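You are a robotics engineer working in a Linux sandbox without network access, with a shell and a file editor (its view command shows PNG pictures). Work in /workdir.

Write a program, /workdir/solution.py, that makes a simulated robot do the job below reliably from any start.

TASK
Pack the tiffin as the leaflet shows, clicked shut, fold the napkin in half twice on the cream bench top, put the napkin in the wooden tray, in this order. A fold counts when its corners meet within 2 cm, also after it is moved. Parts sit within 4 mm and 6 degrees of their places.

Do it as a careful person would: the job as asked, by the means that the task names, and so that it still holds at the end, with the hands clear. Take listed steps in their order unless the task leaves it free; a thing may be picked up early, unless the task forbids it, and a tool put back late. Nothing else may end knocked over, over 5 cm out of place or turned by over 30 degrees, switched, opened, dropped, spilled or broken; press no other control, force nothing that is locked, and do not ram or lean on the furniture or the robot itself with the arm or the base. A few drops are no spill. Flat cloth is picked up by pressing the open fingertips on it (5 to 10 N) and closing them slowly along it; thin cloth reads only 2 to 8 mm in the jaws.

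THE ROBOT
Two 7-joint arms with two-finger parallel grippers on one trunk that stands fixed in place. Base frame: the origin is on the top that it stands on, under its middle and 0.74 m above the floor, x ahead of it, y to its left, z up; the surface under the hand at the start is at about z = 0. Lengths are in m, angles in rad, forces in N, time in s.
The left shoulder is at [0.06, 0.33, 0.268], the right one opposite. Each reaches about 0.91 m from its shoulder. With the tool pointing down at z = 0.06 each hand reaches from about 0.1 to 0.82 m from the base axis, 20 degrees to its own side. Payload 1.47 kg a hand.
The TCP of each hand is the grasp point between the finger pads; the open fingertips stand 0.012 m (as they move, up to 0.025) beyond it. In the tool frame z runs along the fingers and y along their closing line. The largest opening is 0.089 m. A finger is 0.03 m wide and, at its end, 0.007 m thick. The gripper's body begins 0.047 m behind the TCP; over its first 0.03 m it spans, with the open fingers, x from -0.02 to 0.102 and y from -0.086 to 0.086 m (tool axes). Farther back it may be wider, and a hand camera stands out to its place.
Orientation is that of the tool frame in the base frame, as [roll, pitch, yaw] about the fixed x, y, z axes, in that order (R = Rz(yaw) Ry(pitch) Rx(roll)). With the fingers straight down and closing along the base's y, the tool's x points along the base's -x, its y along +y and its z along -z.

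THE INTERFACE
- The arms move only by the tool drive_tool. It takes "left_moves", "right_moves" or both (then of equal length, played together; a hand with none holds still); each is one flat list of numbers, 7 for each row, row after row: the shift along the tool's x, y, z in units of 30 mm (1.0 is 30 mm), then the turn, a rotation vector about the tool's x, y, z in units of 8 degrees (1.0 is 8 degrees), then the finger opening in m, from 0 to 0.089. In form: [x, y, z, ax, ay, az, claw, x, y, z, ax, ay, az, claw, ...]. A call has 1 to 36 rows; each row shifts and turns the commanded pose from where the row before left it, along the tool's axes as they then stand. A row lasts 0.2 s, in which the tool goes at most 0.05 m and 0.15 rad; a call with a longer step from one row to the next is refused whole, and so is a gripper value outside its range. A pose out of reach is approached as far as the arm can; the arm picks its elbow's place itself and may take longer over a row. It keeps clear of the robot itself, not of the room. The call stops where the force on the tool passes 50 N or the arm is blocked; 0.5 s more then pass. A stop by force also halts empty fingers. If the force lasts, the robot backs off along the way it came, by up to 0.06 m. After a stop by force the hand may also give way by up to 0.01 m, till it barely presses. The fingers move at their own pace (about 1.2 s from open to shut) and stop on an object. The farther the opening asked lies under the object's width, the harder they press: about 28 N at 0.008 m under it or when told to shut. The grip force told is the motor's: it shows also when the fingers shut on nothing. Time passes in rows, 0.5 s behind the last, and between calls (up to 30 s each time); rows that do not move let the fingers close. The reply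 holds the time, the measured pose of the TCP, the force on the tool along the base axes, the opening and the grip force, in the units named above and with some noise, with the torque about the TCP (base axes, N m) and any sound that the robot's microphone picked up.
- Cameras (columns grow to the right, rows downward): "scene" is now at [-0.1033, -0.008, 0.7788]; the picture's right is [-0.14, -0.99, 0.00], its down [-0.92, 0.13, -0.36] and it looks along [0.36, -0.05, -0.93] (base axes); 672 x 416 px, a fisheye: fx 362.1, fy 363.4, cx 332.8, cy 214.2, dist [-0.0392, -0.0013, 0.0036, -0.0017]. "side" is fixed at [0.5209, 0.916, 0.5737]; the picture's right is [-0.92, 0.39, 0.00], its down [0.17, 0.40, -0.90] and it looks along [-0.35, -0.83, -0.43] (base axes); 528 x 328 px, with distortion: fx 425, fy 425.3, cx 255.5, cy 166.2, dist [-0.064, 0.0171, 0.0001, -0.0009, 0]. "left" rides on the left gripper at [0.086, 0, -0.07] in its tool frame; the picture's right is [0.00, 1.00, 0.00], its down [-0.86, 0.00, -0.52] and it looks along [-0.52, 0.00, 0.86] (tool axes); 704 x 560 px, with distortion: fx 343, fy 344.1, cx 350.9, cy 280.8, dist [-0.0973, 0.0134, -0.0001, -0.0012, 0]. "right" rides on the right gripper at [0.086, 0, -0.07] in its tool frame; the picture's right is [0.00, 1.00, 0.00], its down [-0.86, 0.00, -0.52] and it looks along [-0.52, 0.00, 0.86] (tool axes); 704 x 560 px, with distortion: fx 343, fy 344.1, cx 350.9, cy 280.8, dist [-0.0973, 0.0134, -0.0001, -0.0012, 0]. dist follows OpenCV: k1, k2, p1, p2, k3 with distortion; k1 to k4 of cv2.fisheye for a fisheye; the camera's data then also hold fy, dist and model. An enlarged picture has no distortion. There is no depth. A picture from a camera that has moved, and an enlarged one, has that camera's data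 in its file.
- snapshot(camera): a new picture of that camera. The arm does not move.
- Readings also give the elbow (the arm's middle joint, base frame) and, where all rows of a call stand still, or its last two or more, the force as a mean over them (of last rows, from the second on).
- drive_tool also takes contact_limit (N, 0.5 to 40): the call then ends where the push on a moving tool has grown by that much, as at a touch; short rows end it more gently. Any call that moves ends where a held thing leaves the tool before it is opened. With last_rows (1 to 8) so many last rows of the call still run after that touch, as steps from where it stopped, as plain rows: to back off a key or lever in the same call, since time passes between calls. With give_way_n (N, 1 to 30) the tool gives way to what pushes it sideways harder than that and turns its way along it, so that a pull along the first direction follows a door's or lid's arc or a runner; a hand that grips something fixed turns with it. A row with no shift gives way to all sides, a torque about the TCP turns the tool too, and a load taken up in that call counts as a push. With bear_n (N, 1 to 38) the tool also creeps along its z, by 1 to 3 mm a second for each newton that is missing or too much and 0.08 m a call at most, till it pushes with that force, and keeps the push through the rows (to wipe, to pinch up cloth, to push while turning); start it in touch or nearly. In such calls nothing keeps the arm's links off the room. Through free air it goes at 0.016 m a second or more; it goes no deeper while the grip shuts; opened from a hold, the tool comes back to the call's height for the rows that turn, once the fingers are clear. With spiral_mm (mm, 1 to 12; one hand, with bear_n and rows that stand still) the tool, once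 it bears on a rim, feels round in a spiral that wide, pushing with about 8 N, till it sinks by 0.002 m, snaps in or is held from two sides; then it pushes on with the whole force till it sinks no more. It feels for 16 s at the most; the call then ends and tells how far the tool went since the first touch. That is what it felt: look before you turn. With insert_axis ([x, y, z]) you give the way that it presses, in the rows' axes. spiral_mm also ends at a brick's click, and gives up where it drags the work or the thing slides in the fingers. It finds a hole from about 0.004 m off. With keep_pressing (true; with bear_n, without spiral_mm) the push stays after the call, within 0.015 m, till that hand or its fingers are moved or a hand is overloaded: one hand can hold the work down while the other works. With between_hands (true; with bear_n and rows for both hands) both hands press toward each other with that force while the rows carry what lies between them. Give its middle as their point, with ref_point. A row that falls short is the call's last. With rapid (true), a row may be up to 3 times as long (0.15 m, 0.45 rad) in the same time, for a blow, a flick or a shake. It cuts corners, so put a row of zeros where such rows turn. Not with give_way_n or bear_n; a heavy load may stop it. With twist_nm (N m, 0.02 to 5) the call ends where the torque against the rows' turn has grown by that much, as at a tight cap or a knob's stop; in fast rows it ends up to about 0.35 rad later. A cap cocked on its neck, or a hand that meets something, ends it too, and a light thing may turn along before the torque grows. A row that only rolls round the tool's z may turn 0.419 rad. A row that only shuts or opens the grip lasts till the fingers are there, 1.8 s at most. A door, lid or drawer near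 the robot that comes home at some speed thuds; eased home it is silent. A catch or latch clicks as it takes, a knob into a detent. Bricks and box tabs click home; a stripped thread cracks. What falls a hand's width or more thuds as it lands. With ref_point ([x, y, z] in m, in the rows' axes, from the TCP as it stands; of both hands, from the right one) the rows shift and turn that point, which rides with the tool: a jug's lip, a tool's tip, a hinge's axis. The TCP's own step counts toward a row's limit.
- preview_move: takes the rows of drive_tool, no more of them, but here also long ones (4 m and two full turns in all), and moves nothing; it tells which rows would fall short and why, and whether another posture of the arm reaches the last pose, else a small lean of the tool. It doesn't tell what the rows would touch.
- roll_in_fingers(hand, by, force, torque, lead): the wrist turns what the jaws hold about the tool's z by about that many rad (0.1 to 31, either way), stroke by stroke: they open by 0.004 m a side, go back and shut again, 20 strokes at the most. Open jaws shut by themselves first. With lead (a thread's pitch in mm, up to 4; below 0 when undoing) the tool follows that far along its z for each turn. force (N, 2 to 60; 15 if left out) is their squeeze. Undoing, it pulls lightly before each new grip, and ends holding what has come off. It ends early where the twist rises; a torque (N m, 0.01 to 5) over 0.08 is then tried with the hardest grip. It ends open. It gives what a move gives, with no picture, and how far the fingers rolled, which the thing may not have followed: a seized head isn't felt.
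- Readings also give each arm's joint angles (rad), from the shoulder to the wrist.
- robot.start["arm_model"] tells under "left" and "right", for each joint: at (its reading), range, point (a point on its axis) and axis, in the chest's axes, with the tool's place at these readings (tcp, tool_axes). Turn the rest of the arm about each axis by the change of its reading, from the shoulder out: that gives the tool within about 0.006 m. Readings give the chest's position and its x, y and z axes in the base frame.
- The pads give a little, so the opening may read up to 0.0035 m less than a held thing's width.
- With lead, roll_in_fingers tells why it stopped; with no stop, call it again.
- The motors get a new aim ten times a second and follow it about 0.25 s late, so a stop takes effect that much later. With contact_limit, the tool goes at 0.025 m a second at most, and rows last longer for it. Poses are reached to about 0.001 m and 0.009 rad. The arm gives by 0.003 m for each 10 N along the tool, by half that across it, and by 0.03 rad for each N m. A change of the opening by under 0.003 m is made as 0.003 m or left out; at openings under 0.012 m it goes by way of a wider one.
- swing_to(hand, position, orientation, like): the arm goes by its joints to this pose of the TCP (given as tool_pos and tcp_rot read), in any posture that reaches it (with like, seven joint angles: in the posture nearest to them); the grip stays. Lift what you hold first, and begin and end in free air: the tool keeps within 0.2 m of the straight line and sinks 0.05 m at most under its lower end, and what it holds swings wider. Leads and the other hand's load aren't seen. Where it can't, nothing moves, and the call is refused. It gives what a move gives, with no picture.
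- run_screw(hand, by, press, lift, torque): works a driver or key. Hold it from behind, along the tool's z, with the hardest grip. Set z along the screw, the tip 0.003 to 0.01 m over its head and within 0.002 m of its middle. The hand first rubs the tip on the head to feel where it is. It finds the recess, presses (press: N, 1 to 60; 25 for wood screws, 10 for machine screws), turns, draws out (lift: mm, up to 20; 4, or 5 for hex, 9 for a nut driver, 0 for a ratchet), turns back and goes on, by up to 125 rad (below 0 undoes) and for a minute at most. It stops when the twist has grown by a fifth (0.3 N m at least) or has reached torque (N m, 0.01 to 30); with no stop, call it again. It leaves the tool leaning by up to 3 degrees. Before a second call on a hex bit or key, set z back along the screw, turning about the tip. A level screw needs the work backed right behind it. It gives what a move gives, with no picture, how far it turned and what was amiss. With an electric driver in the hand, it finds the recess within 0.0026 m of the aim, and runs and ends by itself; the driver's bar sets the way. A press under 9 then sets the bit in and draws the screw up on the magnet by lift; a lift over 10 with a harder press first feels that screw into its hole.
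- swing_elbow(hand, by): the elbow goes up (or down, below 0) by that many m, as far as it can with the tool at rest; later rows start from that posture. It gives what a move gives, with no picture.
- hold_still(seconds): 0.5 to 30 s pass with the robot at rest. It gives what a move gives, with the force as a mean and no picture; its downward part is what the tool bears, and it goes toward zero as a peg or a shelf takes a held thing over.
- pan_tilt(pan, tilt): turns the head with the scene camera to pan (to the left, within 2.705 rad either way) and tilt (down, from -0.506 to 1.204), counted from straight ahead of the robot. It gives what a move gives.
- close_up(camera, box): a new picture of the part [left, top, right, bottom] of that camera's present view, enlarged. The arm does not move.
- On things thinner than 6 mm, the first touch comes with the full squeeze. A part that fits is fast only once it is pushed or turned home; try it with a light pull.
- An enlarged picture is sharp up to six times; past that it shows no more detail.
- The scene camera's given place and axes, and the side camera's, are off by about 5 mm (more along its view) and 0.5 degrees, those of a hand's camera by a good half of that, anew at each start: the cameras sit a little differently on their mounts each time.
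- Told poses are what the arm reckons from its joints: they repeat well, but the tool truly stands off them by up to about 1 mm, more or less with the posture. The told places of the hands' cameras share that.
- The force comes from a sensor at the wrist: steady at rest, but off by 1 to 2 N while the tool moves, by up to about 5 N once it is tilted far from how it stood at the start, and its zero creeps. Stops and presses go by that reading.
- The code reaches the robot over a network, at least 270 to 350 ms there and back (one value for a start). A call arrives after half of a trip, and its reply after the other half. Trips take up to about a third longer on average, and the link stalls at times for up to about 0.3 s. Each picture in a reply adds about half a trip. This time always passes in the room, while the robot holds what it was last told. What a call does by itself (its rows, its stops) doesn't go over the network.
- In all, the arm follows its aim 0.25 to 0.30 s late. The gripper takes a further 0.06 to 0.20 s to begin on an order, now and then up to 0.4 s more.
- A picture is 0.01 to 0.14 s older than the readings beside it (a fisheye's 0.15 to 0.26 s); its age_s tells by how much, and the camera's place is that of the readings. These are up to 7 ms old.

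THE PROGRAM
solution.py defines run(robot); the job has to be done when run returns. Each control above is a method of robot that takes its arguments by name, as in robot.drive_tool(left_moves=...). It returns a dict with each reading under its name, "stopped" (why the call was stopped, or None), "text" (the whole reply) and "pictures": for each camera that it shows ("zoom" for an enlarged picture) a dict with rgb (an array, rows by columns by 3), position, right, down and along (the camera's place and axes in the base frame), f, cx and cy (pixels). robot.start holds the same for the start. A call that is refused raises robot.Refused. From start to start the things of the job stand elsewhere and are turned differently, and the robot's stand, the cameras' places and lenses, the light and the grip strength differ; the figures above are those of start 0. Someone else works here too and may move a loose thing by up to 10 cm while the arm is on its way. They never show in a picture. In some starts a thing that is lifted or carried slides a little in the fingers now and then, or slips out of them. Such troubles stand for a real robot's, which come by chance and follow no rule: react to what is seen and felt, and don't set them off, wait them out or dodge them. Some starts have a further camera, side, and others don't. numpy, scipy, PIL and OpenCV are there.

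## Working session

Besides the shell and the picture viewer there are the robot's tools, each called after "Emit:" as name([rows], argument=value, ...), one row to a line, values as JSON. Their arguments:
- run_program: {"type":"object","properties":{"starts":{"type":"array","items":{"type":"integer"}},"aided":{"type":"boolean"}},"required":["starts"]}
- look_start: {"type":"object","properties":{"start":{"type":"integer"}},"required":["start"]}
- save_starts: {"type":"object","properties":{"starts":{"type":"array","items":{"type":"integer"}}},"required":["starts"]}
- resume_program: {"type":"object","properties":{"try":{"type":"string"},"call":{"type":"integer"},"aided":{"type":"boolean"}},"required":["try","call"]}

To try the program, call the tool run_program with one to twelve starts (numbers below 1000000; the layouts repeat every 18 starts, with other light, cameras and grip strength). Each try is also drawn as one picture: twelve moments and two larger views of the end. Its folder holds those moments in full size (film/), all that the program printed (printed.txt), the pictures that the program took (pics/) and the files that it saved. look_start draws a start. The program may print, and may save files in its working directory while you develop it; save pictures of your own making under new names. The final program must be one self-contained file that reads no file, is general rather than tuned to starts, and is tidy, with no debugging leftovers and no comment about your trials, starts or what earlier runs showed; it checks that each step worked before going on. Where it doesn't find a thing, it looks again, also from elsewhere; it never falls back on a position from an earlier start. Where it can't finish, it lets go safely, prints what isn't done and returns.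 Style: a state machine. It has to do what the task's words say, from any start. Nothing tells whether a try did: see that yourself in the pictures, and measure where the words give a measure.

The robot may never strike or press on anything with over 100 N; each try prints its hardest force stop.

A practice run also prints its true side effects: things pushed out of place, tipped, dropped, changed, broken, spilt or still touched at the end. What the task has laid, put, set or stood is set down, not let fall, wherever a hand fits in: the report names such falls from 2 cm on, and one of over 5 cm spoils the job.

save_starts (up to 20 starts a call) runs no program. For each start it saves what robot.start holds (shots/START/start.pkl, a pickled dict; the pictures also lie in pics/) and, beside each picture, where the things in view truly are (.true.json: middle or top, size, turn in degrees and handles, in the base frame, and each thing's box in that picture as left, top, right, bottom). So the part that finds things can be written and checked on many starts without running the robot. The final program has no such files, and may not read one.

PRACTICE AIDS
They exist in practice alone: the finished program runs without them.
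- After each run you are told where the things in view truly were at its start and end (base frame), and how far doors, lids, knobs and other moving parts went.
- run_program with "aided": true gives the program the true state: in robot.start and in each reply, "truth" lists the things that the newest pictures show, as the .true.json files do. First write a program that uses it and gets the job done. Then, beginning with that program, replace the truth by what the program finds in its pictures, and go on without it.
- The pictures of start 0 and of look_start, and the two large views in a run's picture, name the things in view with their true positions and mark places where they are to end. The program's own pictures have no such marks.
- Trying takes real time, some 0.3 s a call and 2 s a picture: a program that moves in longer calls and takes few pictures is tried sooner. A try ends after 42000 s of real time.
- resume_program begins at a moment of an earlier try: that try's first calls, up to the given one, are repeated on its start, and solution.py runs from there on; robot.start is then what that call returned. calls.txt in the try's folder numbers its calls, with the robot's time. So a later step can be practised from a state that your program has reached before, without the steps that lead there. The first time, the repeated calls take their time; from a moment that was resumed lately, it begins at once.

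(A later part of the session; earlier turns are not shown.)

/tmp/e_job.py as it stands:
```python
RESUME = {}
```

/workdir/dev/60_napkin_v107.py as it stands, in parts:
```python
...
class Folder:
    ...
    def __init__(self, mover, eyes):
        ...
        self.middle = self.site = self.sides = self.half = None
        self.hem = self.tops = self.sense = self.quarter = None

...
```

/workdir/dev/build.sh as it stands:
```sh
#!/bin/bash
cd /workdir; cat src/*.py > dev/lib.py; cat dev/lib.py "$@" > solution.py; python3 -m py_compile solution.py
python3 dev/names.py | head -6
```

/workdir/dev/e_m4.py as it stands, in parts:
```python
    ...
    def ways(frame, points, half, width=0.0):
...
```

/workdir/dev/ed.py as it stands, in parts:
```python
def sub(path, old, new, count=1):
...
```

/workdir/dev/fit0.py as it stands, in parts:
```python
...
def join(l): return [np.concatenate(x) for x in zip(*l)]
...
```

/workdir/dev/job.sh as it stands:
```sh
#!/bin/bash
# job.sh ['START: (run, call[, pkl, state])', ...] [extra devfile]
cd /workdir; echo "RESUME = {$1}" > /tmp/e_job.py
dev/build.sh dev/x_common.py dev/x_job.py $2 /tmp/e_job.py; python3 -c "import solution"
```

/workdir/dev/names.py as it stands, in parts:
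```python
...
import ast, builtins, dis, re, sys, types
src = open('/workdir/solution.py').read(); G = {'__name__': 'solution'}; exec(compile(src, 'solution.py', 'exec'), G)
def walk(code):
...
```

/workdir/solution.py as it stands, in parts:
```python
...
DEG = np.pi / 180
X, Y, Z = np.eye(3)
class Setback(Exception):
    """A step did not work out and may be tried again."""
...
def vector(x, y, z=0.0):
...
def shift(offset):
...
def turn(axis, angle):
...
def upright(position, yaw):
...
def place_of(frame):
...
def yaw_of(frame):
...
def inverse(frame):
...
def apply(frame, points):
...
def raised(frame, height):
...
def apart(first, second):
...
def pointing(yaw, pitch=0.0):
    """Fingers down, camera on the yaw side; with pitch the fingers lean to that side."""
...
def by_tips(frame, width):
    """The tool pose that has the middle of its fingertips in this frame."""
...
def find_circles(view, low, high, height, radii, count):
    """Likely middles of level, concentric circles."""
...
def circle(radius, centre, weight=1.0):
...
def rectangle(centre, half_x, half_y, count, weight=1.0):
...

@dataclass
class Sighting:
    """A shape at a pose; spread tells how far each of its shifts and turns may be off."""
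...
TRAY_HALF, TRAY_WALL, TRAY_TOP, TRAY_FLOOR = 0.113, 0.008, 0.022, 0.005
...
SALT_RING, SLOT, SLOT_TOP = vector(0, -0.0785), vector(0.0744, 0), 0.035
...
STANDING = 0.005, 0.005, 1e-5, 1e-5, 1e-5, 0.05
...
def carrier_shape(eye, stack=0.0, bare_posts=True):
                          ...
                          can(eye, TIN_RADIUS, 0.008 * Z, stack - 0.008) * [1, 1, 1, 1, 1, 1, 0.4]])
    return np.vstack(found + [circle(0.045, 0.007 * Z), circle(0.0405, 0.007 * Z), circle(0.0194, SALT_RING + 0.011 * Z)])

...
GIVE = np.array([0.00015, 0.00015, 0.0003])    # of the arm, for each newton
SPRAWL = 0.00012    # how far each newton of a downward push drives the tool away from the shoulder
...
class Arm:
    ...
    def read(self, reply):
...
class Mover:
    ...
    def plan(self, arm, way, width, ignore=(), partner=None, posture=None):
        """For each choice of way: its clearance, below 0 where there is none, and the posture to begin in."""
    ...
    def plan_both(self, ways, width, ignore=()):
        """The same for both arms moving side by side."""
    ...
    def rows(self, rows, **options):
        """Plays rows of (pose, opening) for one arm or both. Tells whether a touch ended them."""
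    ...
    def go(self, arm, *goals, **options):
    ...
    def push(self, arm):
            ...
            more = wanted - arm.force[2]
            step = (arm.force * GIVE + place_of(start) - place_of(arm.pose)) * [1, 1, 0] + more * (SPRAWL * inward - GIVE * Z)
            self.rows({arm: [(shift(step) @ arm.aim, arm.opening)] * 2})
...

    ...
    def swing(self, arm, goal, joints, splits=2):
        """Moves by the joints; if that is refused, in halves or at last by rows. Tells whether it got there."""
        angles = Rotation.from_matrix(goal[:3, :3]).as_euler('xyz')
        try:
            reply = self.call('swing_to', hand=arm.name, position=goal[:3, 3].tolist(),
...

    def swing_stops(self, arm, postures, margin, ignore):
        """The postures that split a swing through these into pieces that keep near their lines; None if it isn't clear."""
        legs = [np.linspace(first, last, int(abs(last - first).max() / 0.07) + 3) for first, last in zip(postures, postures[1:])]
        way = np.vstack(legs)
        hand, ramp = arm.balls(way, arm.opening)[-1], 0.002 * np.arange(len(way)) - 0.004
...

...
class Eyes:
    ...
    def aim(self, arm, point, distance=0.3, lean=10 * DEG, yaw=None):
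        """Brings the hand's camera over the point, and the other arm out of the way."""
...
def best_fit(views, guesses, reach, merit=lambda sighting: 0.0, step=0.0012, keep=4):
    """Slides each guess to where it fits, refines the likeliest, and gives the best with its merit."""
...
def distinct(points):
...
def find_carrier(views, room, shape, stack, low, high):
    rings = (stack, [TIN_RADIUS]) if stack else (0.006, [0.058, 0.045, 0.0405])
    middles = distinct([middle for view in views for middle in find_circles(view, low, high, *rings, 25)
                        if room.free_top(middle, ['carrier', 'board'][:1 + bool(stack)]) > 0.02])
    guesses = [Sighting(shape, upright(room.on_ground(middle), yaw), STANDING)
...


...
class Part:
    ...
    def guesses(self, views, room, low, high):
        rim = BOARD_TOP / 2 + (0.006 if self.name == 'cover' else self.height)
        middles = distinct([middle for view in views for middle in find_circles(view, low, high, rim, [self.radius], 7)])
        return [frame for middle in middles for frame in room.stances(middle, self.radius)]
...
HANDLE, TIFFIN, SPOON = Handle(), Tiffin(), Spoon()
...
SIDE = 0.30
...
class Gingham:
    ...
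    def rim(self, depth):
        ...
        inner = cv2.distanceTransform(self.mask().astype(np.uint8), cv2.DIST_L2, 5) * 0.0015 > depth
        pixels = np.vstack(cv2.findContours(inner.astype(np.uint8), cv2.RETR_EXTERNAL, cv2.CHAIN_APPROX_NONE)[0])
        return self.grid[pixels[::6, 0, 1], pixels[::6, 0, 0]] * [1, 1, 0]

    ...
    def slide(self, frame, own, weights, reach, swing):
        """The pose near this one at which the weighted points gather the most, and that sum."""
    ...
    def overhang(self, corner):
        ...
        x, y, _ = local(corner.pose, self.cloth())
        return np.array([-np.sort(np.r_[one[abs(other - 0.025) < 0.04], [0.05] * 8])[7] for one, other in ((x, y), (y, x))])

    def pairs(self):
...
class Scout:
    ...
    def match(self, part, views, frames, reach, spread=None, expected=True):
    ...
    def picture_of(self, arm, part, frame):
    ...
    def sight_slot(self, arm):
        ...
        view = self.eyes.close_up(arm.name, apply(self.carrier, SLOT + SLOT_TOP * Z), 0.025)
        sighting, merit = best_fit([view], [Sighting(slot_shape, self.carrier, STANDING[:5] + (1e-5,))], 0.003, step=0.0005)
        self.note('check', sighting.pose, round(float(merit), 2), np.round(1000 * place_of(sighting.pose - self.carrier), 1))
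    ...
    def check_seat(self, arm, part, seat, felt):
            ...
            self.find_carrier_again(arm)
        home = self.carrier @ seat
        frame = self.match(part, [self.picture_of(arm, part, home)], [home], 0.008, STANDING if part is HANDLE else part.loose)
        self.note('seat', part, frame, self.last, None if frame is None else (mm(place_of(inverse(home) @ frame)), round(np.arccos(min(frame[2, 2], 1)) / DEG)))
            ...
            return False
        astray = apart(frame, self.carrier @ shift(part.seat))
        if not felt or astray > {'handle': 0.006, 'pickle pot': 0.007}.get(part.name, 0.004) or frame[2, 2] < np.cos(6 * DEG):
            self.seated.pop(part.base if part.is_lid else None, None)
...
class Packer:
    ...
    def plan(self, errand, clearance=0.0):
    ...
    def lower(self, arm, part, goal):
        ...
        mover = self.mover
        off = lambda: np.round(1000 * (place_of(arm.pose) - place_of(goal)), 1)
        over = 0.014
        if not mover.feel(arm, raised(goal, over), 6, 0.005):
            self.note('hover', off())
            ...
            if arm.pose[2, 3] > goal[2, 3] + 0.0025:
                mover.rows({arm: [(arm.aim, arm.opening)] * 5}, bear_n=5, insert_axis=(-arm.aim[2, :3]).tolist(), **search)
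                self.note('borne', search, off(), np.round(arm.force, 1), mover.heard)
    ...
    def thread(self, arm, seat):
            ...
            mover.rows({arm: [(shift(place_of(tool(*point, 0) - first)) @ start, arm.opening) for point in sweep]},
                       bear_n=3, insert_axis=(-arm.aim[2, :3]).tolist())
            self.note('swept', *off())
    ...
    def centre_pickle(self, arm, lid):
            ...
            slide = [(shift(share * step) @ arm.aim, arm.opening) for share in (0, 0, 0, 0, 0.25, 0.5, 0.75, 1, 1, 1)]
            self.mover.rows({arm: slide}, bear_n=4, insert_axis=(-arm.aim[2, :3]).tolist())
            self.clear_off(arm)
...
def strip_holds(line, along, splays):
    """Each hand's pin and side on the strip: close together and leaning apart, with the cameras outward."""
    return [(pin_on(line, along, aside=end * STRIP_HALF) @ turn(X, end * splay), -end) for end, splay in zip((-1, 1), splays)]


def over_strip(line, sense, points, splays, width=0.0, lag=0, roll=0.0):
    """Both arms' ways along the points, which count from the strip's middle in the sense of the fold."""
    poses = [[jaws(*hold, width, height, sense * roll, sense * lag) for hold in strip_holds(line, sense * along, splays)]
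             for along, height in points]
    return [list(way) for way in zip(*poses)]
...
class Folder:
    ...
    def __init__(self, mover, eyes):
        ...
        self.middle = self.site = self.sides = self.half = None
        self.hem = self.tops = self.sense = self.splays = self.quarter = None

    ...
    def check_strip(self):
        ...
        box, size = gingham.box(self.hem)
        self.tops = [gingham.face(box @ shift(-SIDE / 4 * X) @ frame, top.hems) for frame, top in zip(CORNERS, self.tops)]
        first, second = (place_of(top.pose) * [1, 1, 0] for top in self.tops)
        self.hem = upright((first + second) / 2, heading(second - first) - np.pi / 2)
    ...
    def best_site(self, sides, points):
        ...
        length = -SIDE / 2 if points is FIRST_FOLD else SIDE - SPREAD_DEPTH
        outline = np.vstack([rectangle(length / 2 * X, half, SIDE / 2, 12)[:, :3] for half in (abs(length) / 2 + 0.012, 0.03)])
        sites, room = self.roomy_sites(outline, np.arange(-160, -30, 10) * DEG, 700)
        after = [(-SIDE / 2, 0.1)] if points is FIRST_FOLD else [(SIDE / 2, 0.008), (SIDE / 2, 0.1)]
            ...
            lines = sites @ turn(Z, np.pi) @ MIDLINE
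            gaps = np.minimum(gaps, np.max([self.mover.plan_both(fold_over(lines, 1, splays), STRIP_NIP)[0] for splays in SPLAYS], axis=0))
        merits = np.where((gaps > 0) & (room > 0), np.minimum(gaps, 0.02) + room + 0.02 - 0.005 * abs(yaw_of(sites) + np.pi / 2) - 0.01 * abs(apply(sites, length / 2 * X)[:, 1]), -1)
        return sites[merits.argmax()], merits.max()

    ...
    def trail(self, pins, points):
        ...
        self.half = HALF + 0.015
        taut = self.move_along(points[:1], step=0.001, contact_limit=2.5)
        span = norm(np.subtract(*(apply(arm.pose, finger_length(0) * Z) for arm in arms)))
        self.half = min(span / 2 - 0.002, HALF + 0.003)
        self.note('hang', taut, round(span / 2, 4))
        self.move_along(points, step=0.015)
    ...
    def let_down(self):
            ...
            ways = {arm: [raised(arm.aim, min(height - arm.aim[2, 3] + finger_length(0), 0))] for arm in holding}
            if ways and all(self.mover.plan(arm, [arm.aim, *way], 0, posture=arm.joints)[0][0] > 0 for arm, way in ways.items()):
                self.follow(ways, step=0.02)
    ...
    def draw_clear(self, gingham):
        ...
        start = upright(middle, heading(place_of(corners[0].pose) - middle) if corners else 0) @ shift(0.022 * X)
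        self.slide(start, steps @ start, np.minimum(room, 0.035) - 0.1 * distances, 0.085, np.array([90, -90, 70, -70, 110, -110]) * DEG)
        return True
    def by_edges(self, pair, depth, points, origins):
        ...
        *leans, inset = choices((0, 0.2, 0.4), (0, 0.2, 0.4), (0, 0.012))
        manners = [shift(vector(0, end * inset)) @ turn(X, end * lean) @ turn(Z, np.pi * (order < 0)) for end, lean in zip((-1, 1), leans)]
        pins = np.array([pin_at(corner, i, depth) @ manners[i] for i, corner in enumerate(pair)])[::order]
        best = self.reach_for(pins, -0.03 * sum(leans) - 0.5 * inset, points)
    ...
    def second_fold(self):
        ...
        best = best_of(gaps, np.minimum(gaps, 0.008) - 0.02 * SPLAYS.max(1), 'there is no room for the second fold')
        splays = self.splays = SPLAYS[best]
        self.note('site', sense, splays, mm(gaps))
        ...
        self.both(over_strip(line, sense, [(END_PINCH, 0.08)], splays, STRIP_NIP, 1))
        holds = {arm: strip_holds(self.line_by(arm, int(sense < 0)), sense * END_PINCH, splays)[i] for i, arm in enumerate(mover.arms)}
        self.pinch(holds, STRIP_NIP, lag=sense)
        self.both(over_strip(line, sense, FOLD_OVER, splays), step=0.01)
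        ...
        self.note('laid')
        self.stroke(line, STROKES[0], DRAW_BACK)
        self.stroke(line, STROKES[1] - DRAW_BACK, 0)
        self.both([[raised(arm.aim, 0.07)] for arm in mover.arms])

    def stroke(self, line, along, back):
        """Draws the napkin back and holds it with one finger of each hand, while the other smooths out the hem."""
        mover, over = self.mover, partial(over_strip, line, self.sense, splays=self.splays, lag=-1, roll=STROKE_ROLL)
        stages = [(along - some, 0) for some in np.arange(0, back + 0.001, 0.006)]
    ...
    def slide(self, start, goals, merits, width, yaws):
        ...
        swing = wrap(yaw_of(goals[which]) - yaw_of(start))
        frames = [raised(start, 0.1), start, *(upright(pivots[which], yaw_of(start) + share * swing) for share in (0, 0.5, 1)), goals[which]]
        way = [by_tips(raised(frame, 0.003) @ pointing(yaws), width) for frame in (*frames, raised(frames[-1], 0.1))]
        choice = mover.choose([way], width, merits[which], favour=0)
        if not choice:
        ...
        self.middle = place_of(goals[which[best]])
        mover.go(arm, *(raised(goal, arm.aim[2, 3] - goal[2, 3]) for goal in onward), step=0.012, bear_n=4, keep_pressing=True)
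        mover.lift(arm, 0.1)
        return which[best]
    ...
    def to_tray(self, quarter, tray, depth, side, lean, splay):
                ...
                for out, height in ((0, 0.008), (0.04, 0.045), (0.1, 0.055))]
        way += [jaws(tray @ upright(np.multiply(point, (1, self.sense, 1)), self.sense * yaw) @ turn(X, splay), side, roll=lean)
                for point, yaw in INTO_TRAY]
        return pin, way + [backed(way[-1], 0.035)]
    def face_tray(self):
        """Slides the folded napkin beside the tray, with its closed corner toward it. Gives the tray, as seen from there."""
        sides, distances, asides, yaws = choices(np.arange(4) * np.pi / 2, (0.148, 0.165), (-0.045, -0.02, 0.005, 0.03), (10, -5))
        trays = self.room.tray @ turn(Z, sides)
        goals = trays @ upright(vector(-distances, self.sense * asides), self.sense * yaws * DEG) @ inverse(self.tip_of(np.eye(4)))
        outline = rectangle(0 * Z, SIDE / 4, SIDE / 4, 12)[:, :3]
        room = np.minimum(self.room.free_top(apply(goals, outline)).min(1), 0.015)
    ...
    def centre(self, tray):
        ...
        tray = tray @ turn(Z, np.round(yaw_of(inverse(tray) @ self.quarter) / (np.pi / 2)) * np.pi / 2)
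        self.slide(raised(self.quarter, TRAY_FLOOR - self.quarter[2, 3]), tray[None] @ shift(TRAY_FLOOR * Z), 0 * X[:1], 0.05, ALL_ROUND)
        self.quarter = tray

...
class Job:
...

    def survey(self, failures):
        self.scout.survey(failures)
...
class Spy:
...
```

```bash
cd /workdir; cat dev/ed.py; cp -r src /tmp/src_before_wrap; PYTHONPATH=dev python3 - <<'EOF'
from ed import *
sub(H, "    return np.vstack(found + [circle(0.045, 0.007 * Z), circle(0.0405, 0.007 * Z), circle(0.0194, SALT_RING + 0.011 * Z)])",
"""    found += [circle(0.045, 0.007 * Z), circle(0.0405, 0.007 * Z), circle(0.0194, SALT_RING + 0.011 * Z)]
    return np.vstack(found)""")
sub(M, "            step = (arm.force * GIVE + place_of(start) - place_of(arm.pose)) * [1, 1, 0] + more * (SPRAWL * inward - GIVE * Z)",
"""            astray = (arm.force * GIVE + place_of(start) - place_of(arm.pose)) * [1, 1, 0]
            step = astray + more * (SPRAWL * inward - GIVE * Z)""")
sub(M, '''"""The postures that split a swing through these into pieces that keep near their lines; None if it isn't clear."""''', '''"""Postures that split a swing through these into pieces that keep near their lines; None if not clear."""''')
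sub(M, "+ 3) for first, last in zip(postures, postures[1:])]", "+ 3)\n                for first, last in zip(postures, postures[1:])]")
sub(T, "middles = distinct([middle for view in views for middle in find_circles(view, low, high, rim, [self.radius], 7)])", "middles = distinct([middle for view in views\n                            for middle in find_circles(view, low, high, rim, [self.radius], 7)])")
sub(G, "[0.05] * 8])[7] for one, other in ((x, y), (y, x))])", "[0.05] * 8])[7]\n                         for one, other in ((x, y), (y, x))])")
sub(G, """        pixels = np.vstack(cv2.findContours(inner.astype(np.uint8), cv2.RETR_EXTERNAL, cv2.CHAIN_APPROX_NONE)[0])
""", """        contours = cv2.findContours(inner.astype(np.uint8), cv2.RETR_EXTERNAL, cv2.CHAIN_APPROX_NONE)[0]
        if not contours:
            raise Setback('the napkin is not to be seen')
        pixels = np.vstack(contours)
""")
sub(S, "        sighting, merit = best_fit([view], [Sighting(slot_shape, self.carrier, STANDING[:5] + (1e-5,))], 0.003, step=0.0005)",
"""        guess = Sighting(slot_shape, self.carrier, STANDING[:5] + (1e-5,))
        sighting, merit = best_fit([view], [guess], 0.003, step=0.0005)""")
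sub(S, """        home = self.carrier @ seat
        frame = self.match(part, [self.picture_of(arm, part, home)], [home], 0.008, STANDING if part is HANDLE else part.loose)""",
"""        home, spread = self.carrier @ seat, STANDING if part is HANDLE else part.loose
        frame = self.match(part, [self.picture_of(arm, part, home)], [home], 0.008, spread)""")
sub(S, """        astray = apart(frame, self.carrier @ shift(part.seat))
        if not felt or astray > {'handle': 0.006, 'pickle pot': 0.007}.get(part.name, 0.004) or frame[2, 2] < np.cos(6 * DEG):""",
"""        allowed = {'handle': 0.006, 'pickle pot': 0.007}.get(part.name, 0.004)
        if not felt or apart(frame, self.carrier @ shift(part.seat)) > allowed or frame[2, 2] < np.cos(6 * DEG):""")
sub(P, "mover.rows({arm: [(arm.aim, arm.opening)] * 5}, bear_n=5, insert_axis=(-arm.aim[2, :3]).tolist(), **search)", "mover.rows({arm: [(arm.aim, arm.opening)] * 5}, bear_n=5, insert_axis=downward(arm), **search)")
sub(P, "bear_n=3, insert_axis=(-arm.aim[2, :3]).tolist())", "bear_n=3, insert_axis=downward(arm))")
sub(P, "bear_n=4, insert_axis=(-arm.aim[2, :3]).tolist())", "bear_n=4, insert_axis=downward(arm))")
sub(P, "@dataclass\nclass Errand:", '''def downward(arm):
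    """Straight down, in the tool's axes."""
    return (-arm.aim[2, :3]).tolist()


@dataclass
class Errand:''')
sub(N, "@ turn(X, end * splay), -end) for end, splay in zip((-1, 1), splays)]", "@ turn(X, end * splay), -end)\n            for end, splay in zip((-1, 1), splays)]")
sub(N, """    poses = [[jaws(*hold, width, height, sense * roll, sense * lag) for hold in strip_holds(line, sense * along, splays)]
             for along, height in points]""", """    poses = [[jaws(*hold, width, height, sense * roll, sense * lag)
              for hold in strip_holds(line, sense * along, splays)] for along, height in points]""")
sub(N, "@ frame, top.hems) for frame, top in zip(CORNERS, self.tops)]", "@ frame, top.hems)\n                     for frame, top in zip(CORNERS, self.tops)]")
sub(N, """        outline = np.vstack([rectangle(length / 2 * X, half, SIDE / 2, 12)[:, :3] for half in (abs(length) / 2 + 0.012, 0.03)])
""", """        middle = length / 2 * X
        outline = np.vstack([rectangle(middle, half, SIDE / 2, 12)[:, :3] for half in (abs(length) / 2 + 0.012, 0.03)])
""")
sub(N, """            gaps = np.minimum(gaps, np.max([self.mover.plan_both(fold_over(lines, 1, splays), STRIP_NIP)[0] for splays in SPLAYS], axis=0))
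        merits = np.where((gaps > 0) & (room > 0), np.minimum(gaps, 0.02) + room + 0.02 - 0.005 * abs(yaw_of(sites) + np.pi / 2) - 0.01 * abs(apply(sites, length / 2 * X)[:, 1]), -1)
""", """            later = [self.mover.plan_both(fold_over(lines, 1, splays), STRIP_NIP)[0] for splays in SPLAYS]
            gaps = np.minimum(gaps, np.max(later, axis=0))
        awkward = 0.005 * abs(yaw_of(sites) + np.pi / 2) + 0.01 * abs(apply(sites, middle)[:, 1])
        merits = np.where((gaps > 0) & (room > 0), np.minimum(gaps, 0.02) + room + 0.02 - awkward, -1)
""")
sub(N, """            if ways and all(self.mover.plan(arm, [arm.aim, *way], 0, posture=arm.joints)[0][0] > 0 for arm, way in ways.items()):""",
"""            gaps = [self.mover.plan(arm, [arm.aim, *way], 0, posture=arm.joints)[0][0] for arm, way in ways.items()]
            if min(gaps, default=0) > 0:""")
sub(N, """        self.slide(start, steps @ start, np.minimum(room, 0.035) - 0.1 * distances, 0.085, np.array([90, -90, 70, -70, 110, -110]) * DEG)""",
"""        merits = np.minimum(room, 0.035) - 0.1 * distances
        self.slide(start, steps @ start, merits, 0.085, np.array([90, -90, 70, -70, 110, -110]) * DEG)""")
sub(N, "@ turn(Z, np.pi * (order < 0)) for end, lean in zip((-1, 1), leans)]", "@ turn(Z, np.pi * (order < 0))\n                   for end, lean in zip((-1, 1), leans)]")
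sub(N, "sense * END_PINCH, splays)[i] for i, arm in enumerate(mover.arms)}", "sense * END_PINCH, splays)[i]\n                 for i, arm in enumerate(mover.arms)}")
sub(N, """        frames = [raised(start, 0.1), start, *(upright(pivots[which], yaw_of(start) + share * swing) for share in (0, 0.5, 1)), goals[which]]
        way = [by_tips(raised(frame, 0.003) @ pointing(yaws), width) for frame in (*frames, raised(frames[-1], 0.1))]
""", """        turning = [upright(pivots[which], yaw_of(start) + share * swing) for share in (0, 0.5, 1)]
        frames = [raised(start, 0.1), start, *turning, goals[which], raised(goals[which], 0.1)]
        way = [by_tips(raised(frame, 0.003) @ pointing(yaws), width) for frame in frames]
""")
sub(N, """        mover.go(arm, *(raised(goal, arm.aim[2, 3] - goal[2, 3]) for goal in onward), step=0.012, bear_n=4, keep_pressing=True)
""", """        level = [raised(goal, arm.aim[2, 3] - goal[2, 3]) for goal in onward]
        mover.go(arm, *level, step=0.012, bear_n=4, keep_pressing=True)
""")
sub(N, """        way += [jaws(tray @ upright(np.multiply(point, (1, self.sense, 1)), self.sense * yaw) @ turn(X, splay), side, roll=lean)
                for point, yaw in INTO_TRAY]""", """        way += [jaws(tray @ upright((x, self.sense * y, z), self.sense * yaw) @ turn(X, splay), side, roll=lean)
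                for (x, y, z), yaw in INTO_TRAY]""")
sub(N, '''"""Slides the folded napkin beside the tray, with its closed corner toward it. Gives the tray, as seen from there."""''', '''"""Slides the folded napkin beside the tray, closed corner first. Gives the tray, as seen from there."""''')
sub(N, "(0.148, 0.165), (-0.045, -0.02, 0.005, 0.03), (10, -5))", "(0.148, 0.165),\n                                                 (-0.045, -0.02, 0.005, 0.03), (10, -5))")
sub(N, """        goals = trays @ upright(vector(-distances, self.sense * asides), self.sense * yaws * DEG) @ inverse(self.tip_of(np.eye(4)))
""", """        beside = upright(vector(-distances, self.sense * asides), self.sense * yaws * DEG)
        goals = trays @ beside @ inverse(self.tip_of(np.eye(4)))
""")
sub(N, """        self.slide(raised(self.quarter, TRAY_FLOOR - self.quarter[2, 3]), tray[None] @ shift(TRAY_FLOOR * Z), 0 * X[:1], 0.05, ALL_ROUND)
""", """        start = raised(self.quarter, TRAY_FLOOR - self.quarter[2, 3])
        self.slide(start, raised(tray[None], TRAY_FLOOR), np.zeros(1), 0.05, ALL_ROUND)
""")
sub(N, "        taut = self.move_along(points[:1], step=0.001, contact_limit=2.5)", "        self.move_along(points[:1], step=0.001, contact_limit=2.5)")
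sub(N, "self.note('hang', taut, round", "self.note('hang', round")
sub(N, "        splays = self.splays = SPLAYS[best]", "        splays = SPLAYS[best]")
sub(N, "self.hem = self.tops = self.sense = self.splays = self.quarter = None", "self.hem = self.tops = self.sense = self.quarter = None")
sub(N, "self.stroke(line, STROKES[0], DRAW_BACK)", "self.stroke(line, splays, STROKES[0], DRAW_BACK)")
sub(N, "self.stroke(line, STROKES[1] - DRAW_BACK, 0)", "self.stroke(line, splays, STROKES[1] - DRAW_BACK, 0)")
sub(N, "def stroke(self, line, along, back):", "def stroke(self, line, splays, along, back):")
sub(N, "splays=self.splays, lag=-1", "splays=splays, lag=-1")
sub(P, """        off = lambda: np.round(1000 * (place_of(arm.pose) - place_of(goal)), 1)
        over = 0.014
""", """        off = lambda: np.round(1000 * (place_of(arm.pose) - place_of(goal)), 1)
""")
sub(P, '''Tells whether it got there."""
        mover = self.mover
        off''', '''Tells whether it got there."""
        mover, over = self.mover, 0.014
        off''')
EOF
cat > dev/final.py <<'EOF'
# src without the notes -> solution.py
import ast, glob, re
lines = [l for p in sorted(glob.glob('/workdir/src/*.py')) for l in open(p).read().splitlines()]
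keep = [l for l in lines if not re.match(r'\s*(self\.note\(|off = lambda|self\.last = )', l)]
text = '\n'.join(keep) + '\n'
assert 'note' not in text.replace('noted', '') and 'mm(' not in text, [l for l in keep if 'note' in l or 'mm(' in l]
open('/workdir/solution.py', 'w').write(text)
for f in ast.walk(ast.parse(text)):
    if isinstance(f, ast.FunctionDef):
        names = [n for n in ast.walk(f) if isinstance(n, ast.Name)]
        unused = ({n.id for n in names if isinstance(n.ctx, ast.Store)} | {a.arg for a in f.args.args}) - {n.id for n in names if isinstance(n.ctx, ast.Load)} - {'_', 'self', 'failures', 'eye'}
        if unused: print('unused in', f.name, unused)
print(len(keep), 'lines; long:', [l for l in keep if len(l) > 120])
EOF
python3 dev/final.py; python3 dev/names.py u
```

```text
def sub(path, old, new, count=1):
    s = open(path).read(); assert old in s, (path, old); open(path, 'w').write(s.replace(old, new, count))
def cut(path, a, b, new):
    s = open(path).read(); i = s.index(a); j = s.index(b, i) if b else len(s); open(path, 'w').write(s[:i] + new + s[j:])
B, V, H, M, EY, F, T, G, S, P, N = ('/workdir/src/' + n + '.py' for n in '10_base 20_see 25_shapes 30_move 35_eyes 40_find 42_things 45_gingham 50_scout 55_pack 60_napkin'.split())
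2659 lines; long: []
unused: []
```

```bash
cd /workdir
dev/job.sh
```

```text
(no output)
```

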